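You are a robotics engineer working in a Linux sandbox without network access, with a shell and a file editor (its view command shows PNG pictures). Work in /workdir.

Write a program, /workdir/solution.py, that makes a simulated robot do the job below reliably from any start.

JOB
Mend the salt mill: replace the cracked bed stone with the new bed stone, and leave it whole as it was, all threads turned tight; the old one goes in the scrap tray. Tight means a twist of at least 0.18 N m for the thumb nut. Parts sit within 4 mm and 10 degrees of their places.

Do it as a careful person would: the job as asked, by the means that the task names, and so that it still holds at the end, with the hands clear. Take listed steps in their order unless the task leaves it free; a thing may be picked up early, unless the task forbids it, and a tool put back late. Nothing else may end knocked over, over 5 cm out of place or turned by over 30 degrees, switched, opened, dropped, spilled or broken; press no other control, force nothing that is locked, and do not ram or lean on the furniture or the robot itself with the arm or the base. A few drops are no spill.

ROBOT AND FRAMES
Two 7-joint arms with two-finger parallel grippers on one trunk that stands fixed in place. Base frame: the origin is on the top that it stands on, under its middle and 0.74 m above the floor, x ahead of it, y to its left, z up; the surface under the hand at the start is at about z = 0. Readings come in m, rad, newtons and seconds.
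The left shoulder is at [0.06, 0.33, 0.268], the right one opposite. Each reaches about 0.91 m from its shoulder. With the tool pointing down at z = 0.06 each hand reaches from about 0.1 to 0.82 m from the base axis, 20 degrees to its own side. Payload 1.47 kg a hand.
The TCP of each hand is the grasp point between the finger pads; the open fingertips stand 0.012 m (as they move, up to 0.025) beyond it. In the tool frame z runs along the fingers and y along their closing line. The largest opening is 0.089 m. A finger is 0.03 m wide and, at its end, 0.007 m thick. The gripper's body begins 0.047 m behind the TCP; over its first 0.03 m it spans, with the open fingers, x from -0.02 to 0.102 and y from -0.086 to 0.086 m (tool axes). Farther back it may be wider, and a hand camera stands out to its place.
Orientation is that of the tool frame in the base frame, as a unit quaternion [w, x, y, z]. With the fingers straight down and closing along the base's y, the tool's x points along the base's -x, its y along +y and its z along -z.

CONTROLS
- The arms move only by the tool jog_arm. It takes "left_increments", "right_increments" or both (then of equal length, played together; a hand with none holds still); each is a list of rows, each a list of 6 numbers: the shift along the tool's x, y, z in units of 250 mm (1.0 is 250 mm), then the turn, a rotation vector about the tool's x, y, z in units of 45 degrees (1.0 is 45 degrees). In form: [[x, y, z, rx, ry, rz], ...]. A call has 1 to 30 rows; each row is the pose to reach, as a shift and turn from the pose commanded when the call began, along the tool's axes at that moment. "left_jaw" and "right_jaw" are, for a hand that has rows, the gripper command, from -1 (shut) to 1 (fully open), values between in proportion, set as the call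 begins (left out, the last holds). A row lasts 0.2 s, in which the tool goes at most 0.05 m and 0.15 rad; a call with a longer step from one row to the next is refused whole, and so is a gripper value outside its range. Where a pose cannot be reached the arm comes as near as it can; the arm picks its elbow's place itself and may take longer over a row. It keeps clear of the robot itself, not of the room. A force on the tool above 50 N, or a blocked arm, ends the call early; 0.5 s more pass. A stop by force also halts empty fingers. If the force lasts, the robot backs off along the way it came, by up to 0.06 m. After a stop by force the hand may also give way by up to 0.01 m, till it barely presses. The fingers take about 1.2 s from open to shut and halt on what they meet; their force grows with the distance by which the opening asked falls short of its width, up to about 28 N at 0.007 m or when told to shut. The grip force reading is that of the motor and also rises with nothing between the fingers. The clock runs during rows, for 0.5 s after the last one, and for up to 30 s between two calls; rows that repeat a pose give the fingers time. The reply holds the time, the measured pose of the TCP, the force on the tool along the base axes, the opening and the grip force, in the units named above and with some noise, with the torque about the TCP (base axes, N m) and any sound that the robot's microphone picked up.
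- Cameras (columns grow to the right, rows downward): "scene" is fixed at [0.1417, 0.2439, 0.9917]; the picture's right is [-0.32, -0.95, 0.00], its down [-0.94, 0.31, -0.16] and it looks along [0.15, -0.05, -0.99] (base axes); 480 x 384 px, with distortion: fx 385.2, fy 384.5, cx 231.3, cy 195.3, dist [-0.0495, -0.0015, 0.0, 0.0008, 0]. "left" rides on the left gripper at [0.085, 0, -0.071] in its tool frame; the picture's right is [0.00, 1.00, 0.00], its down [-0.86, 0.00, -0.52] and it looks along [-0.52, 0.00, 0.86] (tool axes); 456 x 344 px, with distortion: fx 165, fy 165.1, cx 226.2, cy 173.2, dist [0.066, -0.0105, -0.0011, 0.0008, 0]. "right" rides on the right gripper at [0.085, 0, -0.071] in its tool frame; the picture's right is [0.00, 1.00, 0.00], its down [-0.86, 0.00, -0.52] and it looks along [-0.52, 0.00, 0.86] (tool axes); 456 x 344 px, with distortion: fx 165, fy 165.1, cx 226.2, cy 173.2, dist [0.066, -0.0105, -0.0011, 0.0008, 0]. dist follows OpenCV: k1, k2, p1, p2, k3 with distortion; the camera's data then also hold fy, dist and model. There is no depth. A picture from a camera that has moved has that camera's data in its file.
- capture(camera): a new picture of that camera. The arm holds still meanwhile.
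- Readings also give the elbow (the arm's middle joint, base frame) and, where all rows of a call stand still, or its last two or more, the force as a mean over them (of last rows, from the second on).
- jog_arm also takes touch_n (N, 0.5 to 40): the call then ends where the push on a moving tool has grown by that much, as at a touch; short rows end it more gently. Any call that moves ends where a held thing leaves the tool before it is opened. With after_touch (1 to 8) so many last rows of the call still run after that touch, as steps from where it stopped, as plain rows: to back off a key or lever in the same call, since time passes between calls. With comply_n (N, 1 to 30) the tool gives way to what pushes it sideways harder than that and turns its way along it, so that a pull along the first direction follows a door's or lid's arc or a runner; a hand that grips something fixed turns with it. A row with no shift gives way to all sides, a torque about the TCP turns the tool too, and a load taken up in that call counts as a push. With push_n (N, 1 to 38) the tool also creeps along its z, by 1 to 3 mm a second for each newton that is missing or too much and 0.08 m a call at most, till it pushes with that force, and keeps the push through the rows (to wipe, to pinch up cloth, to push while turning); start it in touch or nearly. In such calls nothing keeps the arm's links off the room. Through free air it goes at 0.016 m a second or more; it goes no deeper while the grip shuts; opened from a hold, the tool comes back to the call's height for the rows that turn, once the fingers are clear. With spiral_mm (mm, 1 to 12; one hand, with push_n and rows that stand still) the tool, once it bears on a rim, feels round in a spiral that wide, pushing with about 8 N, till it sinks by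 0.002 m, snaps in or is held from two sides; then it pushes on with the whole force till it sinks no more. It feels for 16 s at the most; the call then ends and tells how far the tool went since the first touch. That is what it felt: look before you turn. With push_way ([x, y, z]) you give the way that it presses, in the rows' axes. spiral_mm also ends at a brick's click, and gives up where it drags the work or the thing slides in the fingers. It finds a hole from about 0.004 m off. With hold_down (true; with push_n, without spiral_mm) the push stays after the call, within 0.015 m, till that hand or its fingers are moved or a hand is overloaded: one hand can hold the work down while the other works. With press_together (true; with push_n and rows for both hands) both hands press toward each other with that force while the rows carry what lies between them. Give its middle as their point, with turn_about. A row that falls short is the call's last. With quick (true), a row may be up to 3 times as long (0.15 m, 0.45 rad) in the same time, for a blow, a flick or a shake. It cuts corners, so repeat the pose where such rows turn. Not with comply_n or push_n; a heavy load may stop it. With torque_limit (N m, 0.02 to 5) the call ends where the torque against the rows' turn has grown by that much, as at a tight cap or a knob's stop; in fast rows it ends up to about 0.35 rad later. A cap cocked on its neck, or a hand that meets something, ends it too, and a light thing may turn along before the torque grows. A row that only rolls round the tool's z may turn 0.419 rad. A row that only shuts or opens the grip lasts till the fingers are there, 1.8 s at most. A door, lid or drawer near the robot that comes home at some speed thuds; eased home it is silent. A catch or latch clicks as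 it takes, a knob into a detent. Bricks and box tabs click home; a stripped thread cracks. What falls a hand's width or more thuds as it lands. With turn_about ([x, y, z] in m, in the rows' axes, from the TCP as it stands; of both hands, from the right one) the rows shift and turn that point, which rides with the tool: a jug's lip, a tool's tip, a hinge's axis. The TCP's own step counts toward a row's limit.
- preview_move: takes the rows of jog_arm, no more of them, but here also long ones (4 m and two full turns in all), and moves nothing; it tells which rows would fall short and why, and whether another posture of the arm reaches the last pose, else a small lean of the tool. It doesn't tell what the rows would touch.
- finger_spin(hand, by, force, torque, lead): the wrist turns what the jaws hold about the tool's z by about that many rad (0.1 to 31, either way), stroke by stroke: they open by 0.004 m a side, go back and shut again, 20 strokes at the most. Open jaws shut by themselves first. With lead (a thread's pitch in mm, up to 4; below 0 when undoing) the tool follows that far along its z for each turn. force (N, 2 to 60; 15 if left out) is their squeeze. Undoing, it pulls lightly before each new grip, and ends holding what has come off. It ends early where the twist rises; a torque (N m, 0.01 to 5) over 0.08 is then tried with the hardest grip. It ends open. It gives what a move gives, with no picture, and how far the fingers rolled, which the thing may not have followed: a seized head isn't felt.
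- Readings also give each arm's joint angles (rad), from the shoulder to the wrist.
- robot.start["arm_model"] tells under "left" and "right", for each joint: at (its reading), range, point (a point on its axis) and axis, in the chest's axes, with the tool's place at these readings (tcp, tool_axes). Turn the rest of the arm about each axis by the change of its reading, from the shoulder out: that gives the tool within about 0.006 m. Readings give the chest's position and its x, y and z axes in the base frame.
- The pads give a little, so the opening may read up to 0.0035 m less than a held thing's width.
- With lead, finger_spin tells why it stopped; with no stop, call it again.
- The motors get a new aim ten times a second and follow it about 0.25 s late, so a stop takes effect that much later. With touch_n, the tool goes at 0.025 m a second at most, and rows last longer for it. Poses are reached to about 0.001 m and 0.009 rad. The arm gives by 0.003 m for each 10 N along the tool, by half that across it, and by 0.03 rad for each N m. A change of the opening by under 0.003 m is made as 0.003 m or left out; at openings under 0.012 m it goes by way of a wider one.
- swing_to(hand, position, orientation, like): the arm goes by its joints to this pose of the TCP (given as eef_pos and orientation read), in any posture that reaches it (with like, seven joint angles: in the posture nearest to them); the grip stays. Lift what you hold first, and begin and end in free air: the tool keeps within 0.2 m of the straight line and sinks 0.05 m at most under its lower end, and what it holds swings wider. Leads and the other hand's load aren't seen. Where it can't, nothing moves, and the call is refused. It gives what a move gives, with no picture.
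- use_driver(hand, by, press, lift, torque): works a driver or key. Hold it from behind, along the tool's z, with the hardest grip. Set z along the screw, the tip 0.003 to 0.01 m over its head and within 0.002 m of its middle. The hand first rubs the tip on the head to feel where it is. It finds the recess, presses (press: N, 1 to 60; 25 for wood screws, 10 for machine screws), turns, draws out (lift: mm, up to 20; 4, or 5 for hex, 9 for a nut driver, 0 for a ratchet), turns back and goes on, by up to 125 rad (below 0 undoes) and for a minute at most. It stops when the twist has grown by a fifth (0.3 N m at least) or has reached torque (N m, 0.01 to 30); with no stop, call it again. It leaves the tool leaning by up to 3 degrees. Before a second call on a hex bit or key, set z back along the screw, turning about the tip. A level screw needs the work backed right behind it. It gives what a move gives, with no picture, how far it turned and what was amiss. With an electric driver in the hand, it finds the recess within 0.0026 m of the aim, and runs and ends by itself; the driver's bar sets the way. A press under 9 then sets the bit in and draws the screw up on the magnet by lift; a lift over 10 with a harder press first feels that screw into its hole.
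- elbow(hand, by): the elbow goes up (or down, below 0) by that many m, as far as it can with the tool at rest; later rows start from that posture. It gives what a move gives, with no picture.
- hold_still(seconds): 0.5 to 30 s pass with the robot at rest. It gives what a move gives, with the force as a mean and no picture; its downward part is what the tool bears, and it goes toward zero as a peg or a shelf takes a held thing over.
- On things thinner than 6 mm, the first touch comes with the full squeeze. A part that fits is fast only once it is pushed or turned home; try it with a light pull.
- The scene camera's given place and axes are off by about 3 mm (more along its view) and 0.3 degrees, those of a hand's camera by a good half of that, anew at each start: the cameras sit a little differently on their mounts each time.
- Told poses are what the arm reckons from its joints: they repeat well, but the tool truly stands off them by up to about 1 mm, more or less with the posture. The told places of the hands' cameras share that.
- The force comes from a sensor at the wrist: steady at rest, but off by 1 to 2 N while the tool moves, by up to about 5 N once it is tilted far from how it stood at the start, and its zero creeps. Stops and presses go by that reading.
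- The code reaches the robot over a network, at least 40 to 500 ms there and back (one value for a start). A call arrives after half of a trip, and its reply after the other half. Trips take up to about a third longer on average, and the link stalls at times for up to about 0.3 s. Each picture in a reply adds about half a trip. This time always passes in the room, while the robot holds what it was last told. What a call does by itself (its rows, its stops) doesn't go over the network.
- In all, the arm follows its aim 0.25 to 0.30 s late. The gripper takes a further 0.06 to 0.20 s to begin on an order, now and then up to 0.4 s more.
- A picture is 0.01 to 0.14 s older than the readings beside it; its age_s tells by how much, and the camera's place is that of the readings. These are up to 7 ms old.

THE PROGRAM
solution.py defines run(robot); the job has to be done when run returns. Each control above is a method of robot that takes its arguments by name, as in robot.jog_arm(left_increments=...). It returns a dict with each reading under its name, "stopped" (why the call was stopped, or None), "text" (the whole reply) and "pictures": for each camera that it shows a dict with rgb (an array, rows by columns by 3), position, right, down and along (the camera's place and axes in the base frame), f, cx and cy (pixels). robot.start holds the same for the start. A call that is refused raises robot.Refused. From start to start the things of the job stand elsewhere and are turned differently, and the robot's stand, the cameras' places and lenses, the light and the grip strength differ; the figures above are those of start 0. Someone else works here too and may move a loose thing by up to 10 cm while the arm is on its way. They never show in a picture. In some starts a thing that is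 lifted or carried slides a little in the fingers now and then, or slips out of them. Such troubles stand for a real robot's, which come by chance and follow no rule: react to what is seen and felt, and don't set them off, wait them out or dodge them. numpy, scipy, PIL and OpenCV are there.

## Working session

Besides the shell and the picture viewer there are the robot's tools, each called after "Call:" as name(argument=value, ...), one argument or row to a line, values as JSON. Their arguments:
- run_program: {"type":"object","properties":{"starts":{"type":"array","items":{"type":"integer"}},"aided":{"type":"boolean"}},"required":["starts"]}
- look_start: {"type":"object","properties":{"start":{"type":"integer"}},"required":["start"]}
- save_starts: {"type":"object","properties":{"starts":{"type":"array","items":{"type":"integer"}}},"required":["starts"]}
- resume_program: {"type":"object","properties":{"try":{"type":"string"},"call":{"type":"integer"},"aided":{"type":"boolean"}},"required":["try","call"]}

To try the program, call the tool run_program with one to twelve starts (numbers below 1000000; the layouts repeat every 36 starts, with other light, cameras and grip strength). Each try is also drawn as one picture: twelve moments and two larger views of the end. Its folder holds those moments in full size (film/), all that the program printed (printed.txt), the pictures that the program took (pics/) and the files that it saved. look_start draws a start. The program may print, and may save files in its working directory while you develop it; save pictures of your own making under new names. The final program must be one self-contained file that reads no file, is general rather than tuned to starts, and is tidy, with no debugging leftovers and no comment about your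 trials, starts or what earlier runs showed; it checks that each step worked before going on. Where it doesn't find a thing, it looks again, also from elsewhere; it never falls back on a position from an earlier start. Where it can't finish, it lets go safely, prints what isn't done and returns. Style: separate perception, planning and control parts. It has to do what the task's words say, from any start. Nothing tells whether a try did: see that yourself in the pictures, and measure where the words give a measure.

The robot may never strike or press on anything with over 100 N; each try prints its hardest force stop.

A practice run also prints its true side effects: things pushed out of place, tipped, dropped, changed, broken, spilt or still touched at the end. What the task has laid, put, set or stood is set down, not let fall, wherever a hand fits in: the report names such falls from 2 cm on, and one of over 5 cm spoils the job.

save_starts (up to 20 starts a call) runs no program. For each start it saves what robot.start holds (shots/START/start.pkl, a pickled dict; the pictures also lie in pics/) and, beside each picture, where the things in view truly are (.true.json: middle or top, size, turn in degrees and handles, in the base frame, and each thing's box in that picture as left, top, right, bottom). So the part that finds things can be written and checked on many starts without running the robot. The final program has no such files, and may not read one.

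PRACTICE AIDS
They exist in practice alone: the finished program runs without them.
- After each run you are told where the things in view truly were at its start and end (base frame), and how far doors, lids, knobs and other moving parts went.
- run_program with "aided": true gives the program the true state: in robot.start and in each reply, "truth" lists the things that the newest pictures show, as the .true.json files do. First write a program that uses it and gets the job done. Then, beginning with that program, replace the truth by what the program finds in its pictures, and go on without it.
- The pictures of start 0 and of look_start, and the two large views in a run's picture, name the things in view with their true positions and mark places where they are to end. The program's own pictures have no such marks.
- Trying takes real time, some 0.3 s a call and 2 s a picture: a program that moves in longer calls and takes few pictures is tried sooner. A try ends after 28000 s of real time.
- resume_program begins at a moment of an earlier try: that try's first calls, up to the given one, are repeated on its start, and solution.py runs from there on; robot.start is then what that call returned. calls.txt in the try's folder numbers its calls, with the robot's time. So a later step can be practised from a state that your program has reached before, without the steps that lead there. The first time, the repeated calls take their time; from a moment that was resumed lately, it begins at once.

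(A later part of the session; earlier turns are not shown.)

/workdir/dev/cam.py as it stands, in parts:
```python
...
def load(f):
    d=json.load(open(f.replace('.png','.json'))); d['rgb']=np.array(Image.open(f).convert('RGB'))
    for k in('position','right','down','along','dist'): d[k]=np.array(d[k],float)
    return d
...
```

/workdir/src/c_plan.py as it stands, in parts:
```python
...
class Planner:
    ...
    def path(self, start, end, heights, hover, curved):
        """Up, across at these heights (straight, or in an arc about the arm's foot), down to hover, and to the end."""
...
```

```bash
cd /workdir; cat src/d_control.py
```

```text
# =============================================================================================
# Control: the arms' moves, and the steps of the job
# =============================================================================================


class Mishap(Exception):
    """A step went wrong; a fresh attempt may mend it."""


class OutOfReach(Mishap):
    """The working arm has no way to a pose."""


class Arm:
    """One arm's readings and its plain moves."""
    STEP, TURN, ROLL = 0.045, 0.135, 0.40      # in a row: shift, turn, and turn about the tool's own axis

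    def __init__(self, robot, side, room):
        self.robot, self.side = robot, side
        self.chain = Chain(robot.start['arm_model'][side], np.array(robot.start['chest position']))
        self.planner = Planner(self.chain, room)
        self.held = None
        self.hold = None           # the held part's place, from the TCP and along the hand's bearing
        self.let_go_at = None      # the place where a part last left the fingers
        self.read(robot.start)
        self.aim = self.position, self.axes        # the pose commanded, which rows are reckoned from

    def read(self, reply):
        self.position = np.array(reply[f'{self.side}_eef_pos'])
        self.axes = Rotation.from_quat(np.roll(reply[f'{self.side}_orientation'], -1)).as_matrix()
        self.q = np.array(reply[f'{self.side}_joint angles'])
        self.gap = reply[f'{self.side}_finger_gap']

    @property
    def pose(self):
        return pose_of(self.position, self.axes)

    def balls(self):
        return self.chain.balls(self.q[None], hand_balls(self.gap))[0]

    def order(self, control, **arguments):
        try:
            reply = getattr(self.robot, control)(**arguments)
        except self.robot.Refused as refusal:
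            raise Mishap(f'{control} was refused: {refusal}') from None
        self.read(reply)
        return reply

    def rows(self, poses):
        position, axes = self.aim
        turns = Rotation.from_matrix(axes.T @ attitude(poses)).as_rotvec()
        for before, turn in zip(turns, turns[1:]):
            if np.linalg.norm(turn - before) > np.pi:
                turn *= 1 - 2 * np.pi / (np.linalg.norm(turn) + 1e-9)
        return np.hstack([(poses[:, :3] - position) @ axes / 0.25, turns / (np.pi / 4)])

    def jog(self, rows, opening=None, **options):
        """Plays rows; tells whether they were stopped. Raises if the held part is gone."""
        options[f'{self.side}_increments'] = rows.tolist()
        if opening is not None:
            options[f'{self.side}_jaw'] = float(np.clip(2 * opening / FULL_OPENING - 1, -1, 1))
        stopped = bool(self.order('jog_arm', **options)['stopped'])
        position, axes = self.aim
        self.settle(position + axes @ rows[-1, :3] * 0.25, axes @ Rotation.from_rotvec(rows[-1, 3:] * np.pi / 4).as_matrix())
        if self.held and self.gap < self.held.width - 0.006:
            part, self.held, self.let_go_at = self.held, None, self.held_place()
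            raise Mishap(f'the {part.name} left the fingers')
        return stopped

    def settle(self, position, axes):
        """The pose commanded lies between the one asked for and the one reached, or at the latter after a stop."""
        shift, twist = position - self.position, Rotation.from_matrix(axes @ self.axes.T).as_rotvec()
        self.aim = (self.position + 0.65 * shift * (np.abs(shift) < 0.0015),
                    Rotation.from_rotvec(0.65 * twist * (np.abs(twist).max() < 0.02)).as_matrix() @ self.axes)

    def follow(self, path, opening=None, step=STEP, **options):
        """Goes along poses at an even pace; tells whether it was stopped."""
        path = np.vstack([pose_of(*self.aim), path])
        path[:, 3] = np.unwrap(path[:, 3])
        legs = np.diff(path, axis=0)
        rows = np.maximum(np.linalg.norm(legs[:, :3], axis=1) / step, np.linalg.norm(legs[:, 3:], axis=1) / self.TURN)
        clock = np.r_[0, np.cumsum(rows + 1e-6)]
        ticks = np.linspace(0, clock[-1], int(clock[-1]) + 2)[1:]
        poses = np.column_stack([np.interp(ticks, clock, column) for column in path.T])
        return any(self.jog(self.rows(some), opening, **options) for some in np.array_split(poses, len(poses) // 29 + 1))

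    def is_at(self, pose):
        error = self.pose - pose
        return np.linalg.norm(error[:3]) < 0.003 and max(abs(wrap(error[3])), abs(error[4])) < 0.04

    def move(self, path, opening=None, step=STEP):
        """Goes through free air."""
        end = np.atleast_2d(path)[-1]
        if self.follow(path, opening, step):
            raise Mishap('the arm was stopped on its way')
        if not self.is_at(end) and (self.follow(end, step=0.02) or not self.is_at(end)):
            raise Mishap('the arm fell short of a pose')

    def feel(self, pose, force=4.0):
        """Goes gently toward a pose; tells whether it touched something."""
        return self.follow(pose, step=0.005, touch_n=force)

    def rise(self, z, step=STEP):
        if self.position[2] < z - 0.003:
            self.move(at_height(pose_of(*self.aim), z), step=step)

    def can_follow(self, path):
        try:
            return 'fall short' not in self.robot.preview_move(**{f'{self.side}_increments': self.rows(path).tolist()})['text']
        except self.robot.Refused:
            return False

    def go(self, way, opening=None):
        """Takes a planned way, unless the robot foresees that it can't."""
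        if not self.can_follow(np.vstack([way.path, way.target]) if way.swing is None else way.path):
            return False
        self.move(way.path, opening)
        if way.swing is not None:
            self.order('swing_to', hand=self.side, position=way.swing[:3].tolist(), like=way.posture.tolist(),
                       orientation=np.roll(Rotation.from_matrix(attitude(way.swing)).as_quat(), 1).tolist())
            self.settle(way.swing[:3], attitude(way.swing))
            if not self.is_at(way.swing):
                raise Mishap('the arm was stopped on its way')
        return True

    def roll(self, angle, lead=0.0, rate=ROLL, **options):
        """Turns the upright hand anticlockwise, rising by lead for each turn. Gives the angle made, and any stop."""
        turns = np.linspace(0, angle, int(abs(angle) / rate) + 2)[1:]
        rows = np.outer(turns, [0, 0, -lead / (2 * np.pi) / 0.25, 0, 0, -4 / np.pi])
        q, yaw = self.q, self.pose[3]
        stopped = self.jog(rows, **options)
        roughly = self.chain.forward(q[None])[3][0, :, 2] @ (self.q - q)
        return roughly + wrap(self.pose[3] - yaw - roughly), stopped

    def search_hole(self, force):
        """Presses straight down and feels round until the held part sinks."""
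        self.jog(np.zeros((2, 6)), push_n=force, spiral_mm=4, push_way=(-self.aim[1][2]).tolist())
        self.aim = self.position, self.axes

    def grip(self, part, place):
        self.jog(np.zeros((1, 6)), 0.0)
        if abs(self.gap - part.width) > 0.0045:
            self.release(part.opening)
            raise Mishap(f'the fingers did not close on the {part.name}')
        self.held = part
        self.hold = np.r_[(place[:3] - self.position) @ turn_z(self.pose[3]), place[3] - self.pose[3]]

    def release(self, opening):
        if self.held:
            self.held, self.let_go_at = None, self.held_place()
        self.jog(np.zeros((1, 6)), opening)

    def held_place(self):
        yaw = self.pose[3]
        return np.r_[self.position + turn_z(yaw) @ self.hold[:3], yaw + self.hold[3]]


class Job:
    """The steps of the job. Each checks its own result and raises a Mishap if that is amiss."""
    ATTEMPTS = 5
    TOP_OF_THINGS = 0.07       # the tallest loose thing on the table stays under this height
    THREAD_TURNS = THREAD_LENGTH / PITCH

    def __init__(self, robot):
        self.robot = robot
        self.room = Room()
        self.arm, self.other = (Arm(robot, side, self.room) for side in ('left', 'right'))
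        self.room.feet = [self.arm.chain.foot, self.other.chain.foot]
        self.room.resting_arm = self.other.balls()
        self.eyes = Eyes(self.room)
        self.bare = None           # points of bare table
        self.stance = {}           # the hand's yaw that each seat on the mill was emptied with

    def steps(self):
        steps = [('find the things', self.survey), ('measure the mill', self.get_ready)]
        steps += [(f'take the {part.name} off', partial(self.move, part, self.lay_aside))
                  for part in (NUT, CRANK, HOPPER, RUNNER)]
        steps += [(f'scrap the {OLD_STONE.name}', partial(self.move, OLD_STONE, self.scrap, self.room.is_scrapped))]
        steps += [(f'fit the {part.name}', partial(self.move, part, self.mount, self.room.is_seated))
                  for part in (NEW_STONE, RUNNER, HOPPER, CRANK)]
        return steps + [(f'screw the {NUT.name} tight', partial(self.move, NUT, self.screw_on)),
                        ('take the hand clear', self.stand_clear)]

    def attempt(self, step):
        """Does a step, afresh after each mishap; tells whether it is done."""
        for _ in range(self.ATTEMPTS):
            try:
                step()
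                return True
            except Mishap as mishap:
                print(f'Mishap: {mishap}.')
                self.back_off()
        return False

    def back_off(self):
        """Straight up, to where the planned ways begin."""
        arm = self.arm
        with suppress(Mishap):
            if not arm.held and arm.gap < 0.01:
                arm.release(0.03)
            arm.rise((arm.held or NUT).hover, step=0.01)

    def give_up(self):
        """Sets down what is held and takes the hand clear."""
        if self.arm.held:
            self.attempt(lambda: self.arm.held and self.lay_aside(self.arm.held))
        if self.arm.held:
            with suppress(Mishap):
                self.arm.feel(at_height(self.arm.pose, 0.02))
                self.arm.release(FULL_OPENING)
        self.attempt(self.stand_clear)

    def stand_clear(self):
        arm = self.arm
        arm.rise(NUT.hover)
        self.take_way(arm.planner.detours(arm.q, arm.pose, arm.pose, hand_balls(arm.gap)))

    # ---- getting about, and looking ---------------------------------------------------------

    def swap_arms(self):
        self.arm, self.other = self.other, self.arm
        self.room.resting_arm = self.other.balls()

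    def take_way(self, ways, opening=None):
        """Takes the first of the ways that the robot can follow, and gives its target; None if there is none."""
        return next((way.target for way in ways[:6] if self.arm.go(way, opening)), None)

    def travel(self, targets, hover, ignore=(), extra_cost=0.0, opening=None):
        """Brings the hand to the hover height over the best of the targets, and gives that one."""
        arm = self.arm
        hand = hand_balls(opening or arm.gap, arm.held)
        if not np.isfinite(arm.planner.stances(targets, hover, hand, ignore)[0]).any():
            raise OutOfReach('the hand cannot stand there')
        for detours in range(3):
            if detours:
                self.take_way(arm.planner.detours(arm.q, arm.pose, targets[0], hand))
            target = self.take_way(arm.planner.ways(arm.q, arm.pose, targets, hover, hand, ignore, extra_cost), opening)
            if target is not None:
                if not arm.is_at(at_height(target, hover)):
                    arm.move(at_height(target, hover))
                return target
        raise OutOfReach('no clear way was found')

    def ways_to_rest(self):
        return self.arm.planner.ways_to_rest(self.arm.q, self.arm.pose, self.other.chain.foot)

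    def hand_over(self):
        """Takes the working arm out of the way, and goes on with the other."""
        self.take_way(self.ways_to_rest())
        self.swap_arms()

    def choose_arm(self):
        """Goes on with the arm that has the easier job once the other is out of its way."""
        efforts = []
        for _ in range(2):
            rest = [way.posture for way in self.ways_to_rest()] + [self.arm.q]
            efforts.append(self.other.planner.effort(self.arm.chain.balls(rest[0][None], hand_balls(FULL_OPENING))[0]))
            self.swap_arms()
        if efforts[1] < efforts[0]:
            self.swap_arms()
        self.hand_over()

    def view(self, camera, picture):
        return self.eyes.view(camera, picture, np.vstack([self.arm.balls(), self.other.balls()]))

    def look(self):
        side = self.arm.side
        return self.view(side, self.robot.capture(camera=side)['pictures'][side])

    def look_round(self, middle):
        """Yields views of the table: of a point from three sides, then of the ground round it."""
        aims = [(middle, self.arm.pose[3] + k * 2 * np.pi / 3 + np.linspace(-0.8, 0.8, 5)) for k in range(3)]
        aims += [(middle + 0.25 * turn_z(k * np.pi / 3)[:2, 0], np.arange(12) * np.pi / 6) for k in range(6)]
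        for point, yaws in aims:
            targets = np.array([[*(point - 0.03 * turn_z(yaw)[:2, 0]), 0.26, yaw, 0.0] for yaw in yaws])
            try:
                self.travel(targets, 0.26, opening=None if self.arm.held else FULL_OPENING)
            except Mishap:
                continue
            yield self.look()

    def survey_views(self):
        """Yields the first pictures, then views all round from where the hands stand, then from farther off."""
        yield [self.view(camera, picture) for camera, picture in self.robot.start['pictures'].items()]
        for _ in range(2):
            for _ in range(2):
                with suppress(Mishap):
                    self.travel(at_height(self.arm.pose + [[0, 0, 0, 2 * np.pi / 3, 0]], 0.38), 0.38)
                    yield [self.look()]
            self.swap_arms()
        for _ in range(2):
            yield from ([view] for view in self.look_round(self.arm.chain.foot * [1, 0.3] + [0.2, 0]))
            self.swap_arms()

    def survey(self):
        views = []
        for more in self.survey_views():
            views += more
            if self.eyes.survey(views):
                return
        raise Mishap('not all things were found')

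    def search(self, find, middle):
        """Looks here, and then round about, until find gives a place."""
        for view in chain([self.look()], self.look_round(middle[:2])):
            place = find(view)
            if place is not None:
                return place
        raise Mishap('a thing could not be found')

    def get_ready(self):
        """Chooses the arm for the work, and measures the mill and that hand's camera in views from all sides."""
        room = self.room
        self.choose_arm()
        arm, height = self.arm, SPINDLE_TOP + 0.03
        target = self.travel(grasp_poses(NUT, room.places[NUT]), NUT.hover, ['mill'], opening=FULL_OPENING)
        views = [self.look()]
        self.eyes.measure_mill(views)
        arm.move(np.r_[room.mill[:2], height, target[3:]])
        low, high = arm.planner.spin_range(arm.q, arm.pose, hand_balls(FULL_OPENING))
        angles = (low + high) / 2 + min(high - low, 1.5 * np.pi) * np.linspace(0.5, -0.5, 4)
        for angle in np.diff(angles, prepend=0.0):
            arm.roll(angle)
            views.append(self.look())
        if not self.eyes.measure_mill(views):
            raise Mishap('the mill could not be measured')
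        self.bare = self.eyes.bare_table(views)

    # ---- taking parts -----------------------------------------------------------------------

    def locate(self, part, near):
        self.room.places[part] = self.search(lambda view: self.eyes.find(part, view, near), near)

    def move(self, part, put, is_there=lambda part: False):
        """Brings a part to where it is to go, from wherever an earlier attempt has left it."""
        if not self.arm.held:
            if part not in self.room.places:
                self.arm.release(FULL_OPENING)
                self.locate(part, self.arm.let_go_at)
            if is_there(part):
                return
            self.take(part)
        put(part)

    def take(self, part):
        arm, room = self.arm, self.room
        hover = part.hover
        if room.is_mounted(part):
            target = self.travel(grasp_poses(part, room.places[part]), hover, ['mill'], opening=part.opening)
            self.stance[part.seat, part.tilt] = target[3]
            arm.move(at_height(target, max(target[2] + 0.03, SPINDLE_TOP + 0.025)))
        else:
            target = self.close_in(part)
        if arm.feel(target, 5.0):
            raise Mishap(f'the fingers met something on their way to the {part.name}')
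        if part is NUT and room.is_mounted(part):
            self.unscrew()
        else:
            arm.grip(part, room.places[part])
        mounted = room.is_mounted(part)
        del room.places[part]
        arm.rise(hover, step=0.012 if mounted else 0.03)

    def close_in(self, part):
        """Brings the open fingers just over a part on the table, wherever it now is. Gives the pose to grip in."""
        arm, room = self.arm, self.room
        hover = part.hover
        for _ in range(5):
            place = room.places[part]
            targets = grasp_poses(part, place)
            yaw = self.travel(targets, hover, [part], self.onward_cost(part, targets[:, 3] - place[3]), part.opening)[3]
            for near in (False, True):
                seen = self.eyes.find(part, self.look(), place)
                if seen is None:
                    arm.rise(hover)
                    self.locate(part, place)
                    break
                moved = np.linalg.norm(seen[:3] - place[:3]) + 0.05 * abs(wrap(seen[3] - place[3]))
                room.places[part] = place = seen
                target = grasp_poses(part, place, None if part is CRANK else [yaw])[0]
                if moved > (0.010 if near else 0.020):
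                    break
                if near:
                    arm.move(at_height(target, arm.position[2]))
                    return target
                arm.move(at_height(target, self.TOP_OF_THINGS + part.grip_up))
                if arm.feel(at_height(target, target[2] + 0.03), 5.0):
                    break
            arm.rise(hover)
        raise Mishap(f'the {part.name} could not be reached')

    def seat_poses(self, part, hold):
        """Poses that put a held part on its seat, and a cost for each that favours its turn as it was."""
        count = part.fits or 24
        turns = wrap(np.arange(count) * 2 * np.pi / count)
        poses = grasp_poses(part, at_height(self.room.mill, part.seat), self.room.mill[3] + turns - hold[3], hold[:3])
        if part in (HOPPER, RUNNER):
            return poses, 3.0 * (np.abs(turns) > 0.1)
        return poses, 0.3 * np.abs(wrap(poses[:, 3] - self.stance.get((part.seat, part.tilt), poses[:, 3])))

    def onward_cost(self, part, turns):
        """For grips at these turns to a part: what it will cost to put it back on the mill as it was."""
        if part not in (HOPPER, RUNNER):
            return 0.0
        poses = grasp_poses(part, at_height(self.room.mill, part.seat), self.room.mill[3] + turns)
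        cost, _ = self.arm.planner.stances(poses, part.hover, hand_balls(part.opening), ['mill'])
        return np.minimum(cost, 4.0) + 0.2 * np.abs(wrap(poses[:, 3] - self.stance.get((part.seat, 0.0), 0.0)))

    # ---- putting parts down -----------------------------------------------------------------

    def check_hold(self, view):
        """Sees how the part lies in the fingers now."""
        arm = self.arm
        seen = self.eyes.find_held(arm.held, view, arm.held_place(), arm.pose[3])
        if seen is None:
            return False
        arm.hold = np.r_[(seen[:3] - arm.position) @ turn_z(arm.pose[3]), seen[3] - arm.pose[3]]
        return True

    def set_down(self, target, floor):
        """Lowers the held part until it stands at a height, and lets go of it."""
        arm, part = self.arm, self.arm.held
        arm.move(at_height(target, self.TOP_OF_THINGS + part.grip_up))
        if not arm.feel(at_height(target, floor - arm.hold[2] - 0.006), 3.0) or arm.held_place()[2] > floor + 0.008:
            raise Mishap(f'the {part.name} did not come to stand where it should')
        self.room.places[part] = at_height(arm.held_place(), floor)
        arm.release(part.opening)
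        arm.rise(part.hover)

    def lay_aside(self, part):
        arm = self.arm
        spots, costs = arm.planner.spots(part, self.bare)
        if not len(spots):
            raise Mishap('no free spot is known')
        yaws = arm.pose[3] + np.arange(6) * np.pi / 3
        targets = np.array([[*spot, -arm.hold[2], yaw, part.tilt] for spot in spots for yaw in yaws])
        target = self.travel(targets, part.hover, extra_cost=np.repeat(costs, len(yaws)))
        view = self.look()
        self.check_hold(view)
        if not self.eyes.is_bare(view, target[:2], part.footprint + 0.012):
            self.bare = self.bare[np.linalg.norm(self.bare[:, :2] - target[:2], axis=1) > 0.06]
            raise Mishap('the spot is no longer free')
        self.set_down(target, 0.0)

    def scrap(self, part):
        arm, room = self.arm, self.room
        for _ in range(4):
            floor = at_height(room.tray, TRAY_FLOOR)
            target = self.travel(grasp_poses(part, floor, offset=arm.hold[:3]), part.hover, ['tray'])
            room.tray = self.search(self.eyes.find_tray, floor)
            if np.linalg.norm(room.tray[:2] - floor[:2]) < 0.015 and arm.is_at(at_height(target, part.hover)):
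                break
        else:
            raise Mishap('the tray could not be reached')
        self.set_down(grasp_poses(part, at_height(room.tray, TRAY_FLOOR), target[3:4], arm.hold[:3])[0], TRAY_FLOOR)
        self.locate(part, room.places.pop(part))
        if not room.is_scrapped(part):
            raise Mishap(f'the {part.name} is not in the tray')

    def lower_on_spindle(self, part, seat):
        """Slides the held part down the spindle until its underside is at a height."""
        arm = self.arm
        targets, costs = self.seat_poses(part, arm.hold)
        yaw = self.travel(targets, part.hover, ['mill'], costs)[3]
        if not self.check_hold(self.look()):
            raise Mishap(f'the {part.name} was not seen in the fingers')
        if part.fits:
            yaw -= wrap(part.fits * (yaw + arm.hold[3] - self.room.mill[3])) / part.fits
        target = grasp_poses(part, at_height(self.room.mill, seat), [yaw], arm.hold[:3])[0]
        arm.move(at_height(target, SPINDLE_TOP + 0.008 - arm.hold[2]))
        for _ in range(4):
            arm.feel(at_height(target, target[2] - 0.004))
            if arm.position[2] < target[2] + 0.0035:
                return
            arm.search_hole(6.0)
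            if arm.position[2] < target[2] + 0.002:
                return
            target[:2] = arm.position[:2]
        raise Mishap(f'the {part.name} did not go down the spindle')

    def mount(self, part):
        self.lower_on_spindle(part, part.seat)
        self.arm.release(part.opening)
        self.arm.rise(part.hover, step=0.025)
        self.locate(part, self.arm.let_go_at)
        if not self.room.is_seated(part):
            raise Mishap(f'the {part.name} is not on its seat')

    # ---- the thumb nut ----------------------------------------------------------------------

    def spin_range(self):
        low, high = self.arm.planner.spin_range(self.arm.q, self.arm.pose, hand_balls(NUT.width + 0.010))
        if high - low < 1.0:
            raise Mishap('there is no room to turn the nut')
        return low, high

    def regrip_nut(self, angle, turns_up):
        """Lets go of the nut, turns the hand and takes the nut again, so many turns above its seat."""
        arm = self.arm
        place = at_height(self.room.mill, NUT.seat + PITCH * np.clip(turns_up, 0, self.THREAD_TURNS))
        arm.release(NUT.width + 0.010)
        arm.roll(angle)
        arm.move(grasp_poses(NUT, place, [arm.pose[3]])[0])
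        arm.grip(NUT, place)

    def unscrew(self):
        """Turns the nut off its thread, and ends holding it."""
        arm, turns = self.arm, (self.room.places[NUT][2] - NUT.seat) / PITCH
        while turns < 2.5 * self.THREAD_TURNS:
            low, high = self.spin_range()
            left = 2 * np.pi * max(self.THREAD_TURNS + 0.3 - turns, 0.6)
            stroke = left / np.ceil(left / (high - low))
            self.regrip_nut((low + high - stroke) / 2, turns)
            made, stopped = arm.roll(stroke, PITCH)
            if stopped or made < stroke / 2:
                raise Mishap('the nut could not be turned')
            turns += made / (2 * np.pi)
            self.room.places[NUT][2] = NUT.seat + PITCH * min(turns, self.THREAD_TURNS)
            if turns > self.THREAD_TURNS:
                held_at = arm.pose
                if not arm.feel(at_height(held_at, held_at[2] + 0.006), 6.0):
                    return
                arm.move(held_at)
        raise Mishap('the nut did not come off')

    def screw_on(self, part):
        """Runs the nut down its thread, then turns it slowly until it twice withstands the full twist."""
        arm = self.arm
        self.lower_on_spindle(part, part.seat + THREAD_LENGTH + 0.0007)
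        turns, stops = 0.0, 0
        for _ in range(40):
            low, _ = self.spin_range()
            if stops:
                made, stopped = arm.roll(max(low, -2.8), PITCH, 0.1, torque_limit=0.28)
            else:
                made, stopped = arm.roll(low, PITCH, torque_limit=0.16)
            turns, stops = turns - made / (2 * np.pi), stops + stopped
            print('screw', round(turns, 2), stops)
            if stops == 3 or turns > 2 * self.THREAD_TURNS:
                break
            low, high = self.spin_range()
            self.regrip_nut(np.clip(low + 3.0, 0, high) if stops else high, self.THREAD_TURNS - turns)
        arm.release(part.opening)
        if stops < 3 or turns < self.THREAD_TURNS - 1:
            raise Mishap('the nut did not come tight at the end of its thread')
        arm.rise(part.hover)
        self.locate(part, arm.let_go_at)


def run(robot):
    job = Job(robot)
    steps = job.steps()
    for done, (_, step) in enumerate(steps):
        if not job.attempt(step):
            job.give_up()
            print('Not done:', '; '.join(name for name, _ in steps[done:]))
            return
    print('The mill is mended, and the cracked stone lies in the scrap tray.')
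```

```bash
cd /workdir; for f in dev/build.py dev/stub.py dev/tail.py dev/log.sh dev/data.py dev/see.py dev/t.py dev/t2.py; do echo "=== $f"; cat $f; done
```

```text
=== dev/build.py
"""build.py [stub] [final] [last=N] [resume=run:step] [hook=file]"""
import sys,os,glob
a=dict((x.split('=')+[1])[:2] for x in sys.argv[1:]); R=lambda f: open('/workdir/'+f).read()
s=R('src/a_head.py')+(R('src/b_see.py') if os.path.exists('/workdir/src/b_see.py') else '')+R('src/c_plan.py')+R('src/d_control.py')
if 'final' not in a:
    res=None
    if 'resume' in a:
        r,k=a['resume'].split(':'); res=(glob.glob(f'/workdir/runs/{r}_*')[0],int(k))
        line=[l for l in open(res[0]+'/printed.txt') if l.startswith(f'== step {k} ')][0]; t=float(line.split(' at ')[1].split()[0])
        print(res[0],line.strip(),[l.strip() for l in open(res[0]+'/calls.txt') if abs(float(l.split()[1])-t)<0.11])
    s+=f"\nCALL_LIMIT={a.get('calls',650)}; TIME_LIMIT={a.get('secs',2400)}; LAST_STEP={a.get('last',99)}; RESUME={res!r}\n"+R('dev/stub.py')
    if 'stub' in a: s+='\nEyes=StubEyes\n'
    s+=R('dev/tail.py')
    if 'hook' in a: s+=R(a['hook'])
open('/workdir/solution.py','w').write(s); compile(s,'solution.py','exec')
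=== dev/stub.py
# ---- dev: eyes that read the truth
class StubView:
    def __init__(s, truth): s.truth = {t['name']: t for t in truth or []}
TRUE_NAME = {NUT: 'thumb nut', CRANK: 'mill crank', HOPPER: 'wooden hopper', RUNNER: 'runner stone', OLD_STONE: 'cracked bed stone', NEW_STONE: 'new bed stone'}
def true_place(t, part=None):
    p = np.array([*t['centre'], np.radians(t['yaw'])]); p[2] -= t['size'][2] / 2
    if part is CRANK:
        tl = np.radians(t['tilt']); p[:2] -= (0.0345 + 0.018 * np.sin(tl)) * turn_z(p[3])[:2, 0]; p[2] += 0.0345 * np.sin(tl)
    return p
class StubEyes:
    def __init__(s, room): s.room = room
    def view(s, camera, picture, balls): return StubView(DEV['truth'])
    def all(s, views):
        t = {}
        for v in views: t.update(v.truth)
        return t
    def survey(s, views):
        t = s.all(views); r = s.room
        if 'leaflet' in t:
            L = true_place(t['leaflet']); L[3] += np.pi / 2; L[:2] -= 0.0965 * turn_z(L[3])[:2, 0]; r.leaflet = L
        if not all(n in t for n in ('thumb nut', 'scrap tray', 'leaflet', 'new bed stone')): return False
        r.mill = at_height(true_place(t['thumb nut']), 0); r.tray = true_place(t['scrap tray'])
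        for p in (NUT, CRANK, HOPPER, RUNNER, OLD_STONE): r.places[p] = at_height(r.mill, p.seat)
        r.places[NEW_STONE] = true_place(t['new bed stone'])
        s.crocks = [x['centre'][:2] for n, x in t.items() if 'crock' in n]
        return True
    def measure_mill(s, views): return True
    def bare_table(s, views):
        g = np.mgrid[-0.6:0.6:0.01, -0.6:0.6:0.01].reshape(2, -1).T + s.room.mill[:2]
        R = turn_z(s.room.leaflet[3] - wrap(4 * (s.room.leaflet[3] - s.room.mill[3])) / 4)[:2, :2]
        d = (g - s.room.mill[:2]) @ R; e = (g - s.room.leaflet[:2]) @ R
        g = g[(d[:, 0] > -0.22) & (d[:, 0] < 0.25) & (np.abs(e[:, 1]) < 0.42) & (np.linalg.norm(d, axis=1) < 0.55)]
        return np.column_stack([g, np.full(len(g), 0.1)])
    def find(s, part, view, place):
        t = view.truth.get(TRUE_NAME[part])
        if t is None: return None
        print('   true', t)
        return true_place(t, part)
    def find_held(s, part, view, place, yaw):
        p = s.find(part, view, place)
        print('   held: seen - reckoned (mm, deg)', np.round((p - place)[:3] @ turn_z(yaw) * 1000, 1) if p is not None else None, round(np.degrees(wrap(p[3] - place[3])), 1) if p is not None else None)
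        return p if p is None or np.linalg.norm((p - place)[:3]) > 0.0018 else place
    def find_tray(s, view):
        return true_place(view.truth['scrap tray']) if 'scrap tray' in view.truth else None
    def is_bare(s, view, xy, radius): return True
=== dev/tail.py
# ---- dev: watchdog, log, snapshots
import pickle, time, os, io
np.set_printoptions(precision=4, suppress=True, linewidth=200)
DEV = dict(truth=None, n=0, step='', job=None, pics=0, time=0.0)
class Watchdog(BaseException): pass
class Proxy:
    def __init__(s, robot):
        s.r = robot; s.start = robot.start; s.Refused = robot.Refused; DEV['truth'] = robot.start.get('truth')
    def __getattr__(s, name):
        f = getattr(s.r, name)
        def call(**kw):
            DEV['n'] += 1
            if DEV['n'] > CALL_LIMIT or time.time() - DEV['t0'] > TIME_LIMIT: raise Watchdog()
            try: r = f(**kw)
            except s.r.Refused as e:
                print('  REFUSED', name, e); raise
            h = kw.get('hand') or kw.get('camera') or ('left' if 'left_increments' in kw else 'right')
            if h == 'scene': h = 'left'
            opts = {k: (np.round(v, 2).tolist() if not isinstance(v, str) else v) for k, v in kw.items() if 'increments' not in k and k not in ('hand', 'camera', 'position', 'orientation', 'like', 'push_way')}
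            rows = len(kw.get(h + '_increments', []))
            extra = [l for l in r['text'].split('\n') if l and not l.startswith(('right_', 'chest', 'left_', 'left joints', 'right joints', 'time', 'picture'))]
            if name == 'preview_move':
                if 'fall short' in r['text']: print('  preview:', r['text'][:300])
                return r
            if name != 'capture':
                DEV['time'] = r['time']
                R = Rotation.from_quat(np.roll(r[h + '_orientation'], -1)).as_matrix()
                print(f"  {r['time']:6.1f} {name[:7]} {h[0]} n={rows} {opts or ''} p={r[h + '_eef_pos']} yaw={np.degrees(np.arctan2(-R[0, 1], R[1, 1])):.0f} F={r[h + '_force']} Tz={r[h + '_wrist_torque'][2]} g={r[h + '_finger_gap']} q={np.round(r[h + '_joint angles'], 1).tolist()}", *[l.split('; the commanded')[0].replace('stopped in ', '')[:200] for l in extra])
            if name == 'capture':
                DEV['truth'] = r.get('truth'); job = DEV['job']; a = job.arm
                pic = dict(r['pictures'][kw['camera']]); pic['rgb'] = cv2.imencode('.png', pic['rgb'])[1]
                rec = dict(pic=pic, camera=kw['camera'], truth=r.get('truth'), step=DEV['step'], time=DEV['time'], pose=a.pose, gap=a.gap, held=a.held and a.held.name,
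                           held_place=a.held_place() if a.held else None, balls=np.vstack([a.balls(), job.other.balls()]), places={p.name: v.copy() for p, v in job.room.places.items()},
                           mill=job.room.mill, tray=job.room.tray, leaflet=job.room.leaflet, caller=[f.name for f in __import__('traceback').extract_stack()[-6:-1]])
                DEV['pics'] += 1
                pickle.dump(rec, open(f"view{DEV['pics']:03d}.pkl", 'wb'))
                print('        view', DEV['pics'])
            return r
        return call
PARTS_BY_NAME = {k: v for k, v in list(globals().items()) if isinstance(v, Part)}
class Saver(pickle.Pickler):
    def persistent_id(s, o):
        if isinstance(o, Proxy): return ('robot', '')
        if isinstance(o, Part): return ('global', [k for k, v in PARTS_BY_NAME.items() if v is o][0])
        if isinstance(o, type) and globals().get(o.__name__) is o and o.__module__ == Job.__module__: return ('global', o.__name__)
class Loader(pickle.Unpickler):
    def persistent_load(s, i): return s.robot if i[0] == 'robot' else globals()[i[1]]
def run(robot):
    DEV['t0'] = time.time()
    robot = Proxy(robot); first = 0
    if RESUME:
        l = Loader(open(RESUME[0] + f'/snap{RESUME[1]:02d}.pkl', 'rb')); l.robot = robot; job = l.load(); first = RESUME[1]
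    else:
        job = Job(robot)
        st = dict(robot.start); pickle.dump(st, open('start.pkl', 'wb'))
    DEV['job'] = job
    if 'HOOK' in globals(): HOOK(job)
    steps = job.steps()
    try:
        for k, (name, step) in enumerate(steps):
            if k < first: continue
            if k >= LAST_STEP: return
            print(f'== step {k} {name} at {DEV["time"]} s, real {time.time() - DEV["t0"]:.0f} s, cpu {time.process_time():.0f} s, calls {DEV["n"]}'); DEV['step'] = name
            Saver(open(f'snap{k:02d}.pkl', 'wb')).dump(job)
            if not job.attempt(step):
                job.give_up(); print('Not done:', name); return
        print(f'DONE at {DEV["time"]} s, real {time.time() - DEV["t0"]:.0f} s, cpu {time.process_time():.0f} s, calls {DEV["n"]}')
    except Watchdog:
        print('WATCHDOG')
=== dev/log.sh
# log.sh run [from-step] [to-step]: compact log
awk -v a="${2:-0}" -v b="${3:-99}" '/^== step/{k=$3} k>=a && k<=b' runs/$1*/printed.txt | sed -E "s/; the commanded[^s]*.*//; s/ q=\[[^]]*\]//; s/'(left|right)_jaw'/jaw/; s/jog_arm //; s/'name': //; s/'size': \[[^]]*\], //; s/, 'foot_top_z.*//; s/stopped in //; s/the force on the tool changed by as much as was asked/TOUCH/" | cut -c1-230
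=== dev/data.py
import pickle,glob,cv2,numpy as np,json,os
def views(pattern='02[23]_start*'):
    for f in sorted(glob.glob(f'/workdir/runs/{pattern}/view*.pkl')):
        yield load(f)
def load(f):
    if not f.startswith('/'): f='/workdir/runs/'+f+'.pkl'
    v=pickle.load(open(f,'rb')); v['pic']['rgb']=cv2.imdecode(v['pic']['rgb'],1); v['name']='/'.join(f.split('/')[-2:])[:-4]
    v['T']={t['name']:t for t in v['truth'] or []}
    return v
=== dev/see.py
import sys; sys.path.insert(0,'/workdir/dev')
exec(open('/workdir/src/a_head.py').read()+open('/workdir/src/b_see.py').read()+open('/workdir/src/c_plan.py').read())
from data import *
from cam import sheet,proj
np.set_printoptions(precision=3,suppress=True,linewidth=200)
TRUE_NAME = {NUT: 'thumb nut', CRANK: 'mill crank', HOPPER: 'wooden hopper', RUNNER: 'runner stone', OLD_STONE: 'cracked bed stone', NEW_STONE: 'new bed stone'}
BY_NAME={p.name:p for p in TRUE_NAME}
def true_place(t, part=None):
    p = np.array([*t['centre'], np.radians(t['yaw']),0,0]); p[2] -= t['size'][2] / 2
    if part is CRANK:
        tl = np.radians(t['tilt']); p[:2] -= (0.0345 + 0.018 * np.sin(tl)) * turn_z(p[3])[:2, 0]; p[2] += 0.0345 * np.sin(tl); p[4]=tl
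    return p
import warnings; warnings.simplefilter('ignore')
def hand_of(pose,gap): return fingers(gap),np.r_[pose[:3],Rotation.from_matrix(attitude(pose)).as_euler('ZYX')]
def mkview(v,error=None):
    return View(v['pic'],np.zeros(6) if error is None else error,v['balls'],hand_of(v['pose'],v['gap']))
def overlay(view,rgb,things,centre=None,half=None,size=400,others=(),edges=True,gamma=1.0):
    if centre is None: uv=view.size/2; r=view.size[0]/2
    else:
        uv=view.pixels(np.array(centre,float)); r=np.linalg.norm(view.pixels(centre+half*view.told[1][:,0])-uv)
    s=size/2/r; sg=-1 if view.focal[0]<250 else 1; M=np.array([[sg*s,0,size/2-sg*s*uv[0]],[0,sg*s,size/2-sg*s*uv[1]]]); im=cv2.warpAffine(rgb,M,(size,size),flags=cv2.INTER_CUBIC)
    im=(255*(im/255.)**gamma).astype(np.uint8)
    to=lambda p: tuple(np.round((M@np.r_[p,1])*16).astype(int).clip(-1e6,1e6).astype(int).tolist())
    for shape,place in things:
        m=view.outline(shape,place,[o for o in others if o[0] is not shape])
        for a,d in zip(shape.marks[m],shape.runs[m]):
            p=view.pixels(placed(np.array([a-0.3*d,a+0.3*d]),place)); cv2.line(im,to(p[0]),to(p[1]),(0,255,0),1,cv2.LINE_AA,4)
    return im
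def lift(z): return np.array([0,0,z,0,0,0.])
def others_of(v,skip=None):
    o=[(SHAPES[BY_NAME[n]],np.r_[p,0,0][:6]) for n,p in v['places'].items() if BY_NAME[n] is not skip]
    if v['held'] and BY_NAME[v['held']] is not skip: o.append((SHAPES[BY_NAME[v['held']]],np.r_[v['held_place'],0,0][:6]))
    return o
MOUNT_SLACK=[0.002]*3+[0.004]*3
def calibrate(V):
    C=[v for v in V if v['caller'][-2]=='get_ready' or 'get_ready' in v['caller'][-3:]]; err=np.zeros(6); W=[mkview(v,err) for v in C]
    m=np.r_[C[0]['mill'],0,0][:6]; o=[(SHAPES[p],m+lift(p.seat)) for p in (CRANK,HOPPER,NUT)]+[(BASE,m)]
    r=fit([(BASE,lift(0)),(SHAPES[NUT],lift(NUT.seat))],m,[0.01,0.01,0,0.05,0,0],W,o[:2],(6,4,3,2,2),MOUNT_SLACK)
    return err,r,m,W,C
RUNS=sorted({f.split('/')[-2] for f in glob.glob('/workdir/runs/02[23]*/view001.pkl')})
=== dev/t.py
exec(open('/workdir/dev/see.py').read())
import collections,time
acc=collections.defaultdict(list)
def rings(name,shape,place,w,others,centre=(0,0),square=False):
    e=w.edges(shape,place,3,others)
    if e is None: return
    p0=w.pixels(placed(e.marks,place)); c=np.zeros((len(e.marks),3))
    if shape is SHAPES[CRANK]: c[e.marks[:,0]>0.05,0]=0.07
    rel=(e.marks-c)*[1,1,0]; rad=np.linalg.norm(rel,axis=1); u=rel/rad[:,None]
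    sq=np.abs(rel).max(1); issq=square|((shape is SHAPES[RUNNER])&(rad<0.012))|((shape is SHAPES[CRANK])&(rad<0.008)&(c[:,0]==0))
    u=np.where(issq[:,None],np.sign(rel)*(np.abs(rel)==sq[:,None]),u); rad=np.where(issq,sq,rad)
    if shape is BASE: ax=np.abs(e.runs if 0 else e.normals)[:,0]*0; k=np.argmax(np.abs(rel[:,:2])/np.where(e.marks[:,2:]<0.0061,PLATE_HALF,1),1); u=np.eye(3)[k]*np.sign(rel); rad=np.abs((u*rel).sum(1))
    J=np.column_stack([((w.pixels(placed(e.marks+d*1e-4,place))-p0)*e.normals).sum(1)/0.1 for d in (u,np.array([0,0,1.]))])
    for i in range(len(rad)): acc[name,int(c[i,0]>0),round(rad[i]*2000)/2,round(e.marks[i,2]*1000,1)].append((*J[i],e.offsets[i],e.strengths[i]*min(1,e.lengths[i]/4)))
errs=collections.defaultdict(list)
for run in RUNS:
    V=list(views(run)); t0=time.time(); err,r,m,W,C=calibrate(V)
    print(run,'mount',(err[:3]*1000).round(1),np.degrees(err[3:]).round(2),'mill',((r-m)[:2]*1000).round(2),np.degrees((r-m)[3]).round(2),round(time.time()-t0,1))
    o=[(SHAPES[p],r+lift(p.seat)) for p in (CRANK,HOPPER)]
    for w in W:
        rings('base',BASE,r,w,o,square=True); rings('nut on',SHAPES[NUT],r+lift(0.1),w,o)
    for v in V:
        w=mkview(v,err); step=v['step']
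        part=next((p for p in TRUE_NAME if p.name in step),None)
        if part is None or TRUE_NAME[part] not in v['T']: continue
        t=v['T'][TRUE_NAME[part]]
        if t['tilt']>3: continue
        tp=true_place(t,part); o=others_of(v,part); held=bool(v['held'])
        if not held and tp[2]>0.01: continue
        if not held: tp[2]=0.004*(part is OLD_STONE)
        else: tp[2]=v['held_place'][2]
        f=fit([(SHAPES[part],lift(0))],tp,[0.005,0.005,0.0003*held,0.1*bool(part.fits),0,0],[w],o,(4,3,2,2))
        rings(part.name,SHAPES[part],f,w,o)
        errs[part.name,held,bool(w.eye[2]-tp[2]>0.17)].append(np.r_[(f-tp)[:3]@turn_z(v['pose'][3])*1000,np.degrees(f-tp)[3]])
        if 'scrap tray' in v['T'] and part is OLD_STONE:
            tp=true_place(v['T']['scrap tray']); o=[(SHAPES[part],f)]; f=fit([(TRAY,lift(0))],tp,[0.005,0.005,0,0.1,0,0],[w],o); rings('tray',TRAY,f,w,o,square=True)
for k,x in sorted(errs.items()): print(k,len(x),np.mean(x,0).round(2),np.std(x,0).round(2))
for k,x in sorted(acc.items()):
    x=np.array(x)
    if x[:,3].sum()<60: continue
    d=np.zeros(2)
    for sc in (2,1,0.6,0.6):
        wt=x[:,3]/(1+((x[:,2]-x[:,:2]@d)/sc)**2)**2; d=np.linalg.solve((x[:,:2].T*wt)@x[:,:2]+2*np.eye(2),(x[:,:2].T*wt)@x[:,2])
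    print(k,len(x),'dr,dz',d.round(2),'inl',round(wt.sum()/x[:,3].sum(),2),'str',x[:,3].mean().round(2))
=== dev/t2.py
exec(open('/workdir/dev/see.py').read())
V=list(views('023_start9')); err,r,m,W,C=calibrate(V); ims=[]
o=[(SHAPES[p],r+lift(p.seat)) for p in (CRANK,HOPPER,NUT)]
ims.append(overlay(W[2],C[2]['pic']['rgb'],[(BASE,r)],r[:3]+[0,0,0.02],0.1,400,o))
ims.append(overlay(W[1],C[1]['pic']['rgb'],o[2:],r[:3]+[0,0,0.105],0.025,400,o,gamma=0.6))
for n,part,half in ((8,HOPPER,0.055),(21,HOPPER,0.055),(17,RUNNER,0.04),(30,NUT,0.025),(25,CRANK,0.06),(11,None,0.08)):
    v=V[n-1]; w=mkview(v,err); t=v['T'][TRUE_NAME.get(part,'scrap tray')]; tp=true_place(t,part); sh=SHAPES.get(part,TRAY)
    f=fit([(sh,lift(0))],tp,[0.005,0.005,0,0.1*(part is None or part.fits>0),0,0],[w],[],(4,3,2,2))
    ims.append(overlay(w,v['pic']['rgb'],[(sh,f)],t['centre'],half,400,gamma=0.7))
sheet(ims,'dev/v.png',4)
```

```bash
cd /workdir; cat dev/cam.py | head -40; ls shots/0 shots/0/pics; python3 - <<'E'
import sys; sys.path.insert(0,'dev')
import pickle,cv2,numpy as np
rows=[]
for s in (0,12,1,11):
    st=pickle.load(open(f'shots/{s}/start.pkl','rb'))
    ims=[cv2.resize(st['pictures'][c]['rgb'],(500,390))[...,::-1] for c in ('scene','left','right')]
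    rows.append(np.hstack(ims))
cv2.imwrite('dev/v.png',np.vstack(rows))
print(st.keys()); print({k:v for k,v in st['pictures']['left'].items() if k!='rgb'})
E
cat shots/0/pics/*scene.true.json | head -c 2500
```

```text
import numpy as np, cv2, json
from PIL import Image
def load(f):
    d=json.load(open(f.replace('.png','.json'))); d['rgb']=np.array(Image.open(f).convert('RGB'))
    for k in('position','right','down','along','dist'): d[k]=np.array(d[k],float)
    return d
def proj(c,P):
    d=np.asarray(P,float)-c['position']; z=d@c['along']; x=d@c['right']/z; y=d@c['down']/z
    k1,k2,p1,p2,k3=c['dist']; r2=x*x+y*y; g=1+r2*(k1+r2*(k2+r2*k3))
    return np.stack([c['f']*(x*g+2*p1*x*y+p2*(r2+2*x*x))+c['cx'],c['fy']*(y*g+p1*(r2+2*y*y)+2*p2*x*y)+c['cy']],-1)
def rect(c,xy,z,half,res,grid=0.01):
    n=int(round(half/res)); a=np.arange(-n,n+1)*res
    X,Y=np.meshgrid(a,-a); P=np.stack([X+xy[0],Y+xy[1],np.full_like(X,z)],-1)
    uv=proj(c,P).astype(np.float32); im=cv2.remap(c['rgb'],uv[...,0],uv[...,1],cv2.INTER_CUBIC)
    if grid:
        o=im.copy(); m=int(half/grid)
        for k in range(-m,m+1):
            i=n+int(round(k*grid/res)); col=(0,255,0) if k else (255,0,255)
            cv2.line(o,(i,0),(i,2*n),col,1); cv2.line(o,(0,i),(2*n,i),col,1)
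        im=cv2.addWeighted(im,0.65,o,0.35,0)
    return im
def vrect(c,xy,zc,half,res,grid=0.01,u=None):
    n=int(round(half/res)); a=np.arange(-n,n+1)*res
    if u is None:
        v=np.array(xy)-c['position'][:2]; v/=np.linalg.norm(v); u=np.array([v[1],-v[0]])
    X,Z=np.meshgrid(a,-a); P=np.stack([xy[0]+X*u[0],xy[1]+X*u[1],Z+zc],-1)
    uv=proj(c,P).astype(np.float32); im=cv2.remap(c['rgb'],uv[...,0],uv[...,1],cv2.INTER_CUBIC)
    o=im.copy(); m=int(half/grid)
    for k in range(-m,m+1):
        i=n+int(round(k*grid/res)); col=(0,255,0) if k else (255,0,255)
        cv2.line(o,(i,0),(i,2*n),col,1); cv2.line(o,(0,i),(2*n,i),col,1)
    return cv2.addWeighted(im,0.65,o,0.35,0)
def sheet(ims,out,cols=3):
    h=max(i.shape[0] for i in ims); w=max(i.shape[1] for i in ims)
    M=np.zeros((h*((len(ims)+cols-1)//cols),w*cols,3),np.uint8)
    for k,i in enumerate(ims): M[(k//cols)*h:(k//cols)*h+i.shape[0],(k%cols)*w:(k%cols)*w+i.shape[1]]=i
    Image.fromarray(M).save(out)
shots/0:
pics
start.pkl

shots/0/pics:
000_left.json
000_left.png
000_left.true.json
000_right.json
000_right.png
000_right.true.json
000_scene.json
000_scene.png
000_scene.true.json
dict_keys(['stopped', 'text', 'time', 'left_eef_pos', 'left_orientation', 'left_force', 'left_wrist_torque', 'left_finger_gap', 'left_grip_force', 'left_joint angles', 'left_elbow', 'right_eef_pos', 'right_orientation', 'right_force', 'right_wrist_torque', 'right_finger_gap', 'right_grip_force', 'right_joint angles', 'right_elbow', 'chest position', 'chest axes', 'pictures', 'arm_model'])
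{'position': array([0.2857, 0.1241, 0.404 ]), 'right': array([ 8.e-04,  1.e+00, -5.e-04]), 'down': array([ 8.550e-01, -4.000e-04,  5.186e-01]), 'along': array([ 0.5186, -0.0009, -0.855 ]), 'f': 165.0, 'cx': 226.2, 'cy': 173.2, 'fy': 165.1, 'dist': array([ 0.066 , -0.0105, -0.0011,  0.0008,  0.    ]), 'model': 'radial', 'age_s': 0.028}
{"time_s": 0.0, "things": [{"name": "new bed stone", "centre": [0.17, 0.072, 0.01], "size": [0.056, 0.056, 0.02], "yaw": -97.0, "tilt": 0, "foot_top_z": [0.0, 0.02], "box": [282, 216, 305, 239]}, {"name": "runner stone", "centre": [0.417, 0.219, 0.056], "size": [0.055, 0.055, 0.02], "yaw": -135.0, "tilt": 0, "foot_top_z": [0.046, 0.066]}, {"name": "wooden hopper", "centre": [0.417, 0.219, 0.057], "size": [0.077, 0.077, 0.061], "yaw": -135.0, "tilt": 0, "foot_top_z": [0.026, 0.087], "box": [191, 135, 223, 168]}, {"name": "mill crank", "centre": [0.393, 0.195, 0.106], "size": [0.093, 0.024, 0.036], "yaw": -135.0, "tilt": 0, "foot_top_z": [0.088, 0.124], "box": [202, 146, 237, 163]}, {"name": "thumb nut", "centre": [0.417, 0.219, 0.108], "size": [0.028, 0.028, 0.016], "yaw": -135.0, "tilt": 0, "foot_top_z": [0.1, 0.116], "box": [199, 138, 211, 151]}, {"name": "scrap", "top": [0.356, 0.077, 0.004], "size": [0.114, 0.114], "yaw": 46.0}, {"name": "leaflet", "centre": [0.574, -0.007, 0.133], "size": [0.42, 0.193, 0.265], "yaw": -129.0, "tilt": 0, "foot_top_z": [0.0, 0.265], "box": [185, -9, 362, 136]}, {"name": "scrap tray", "centre": [0.356, 0.077, 0.01], "size": [0.12, 0.12, 0.02], "yaw": 46.0, "tilt": 0, "foot_top_z": [0.0, 0.02], "box": [238, 131, 296, 189]}]}
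```

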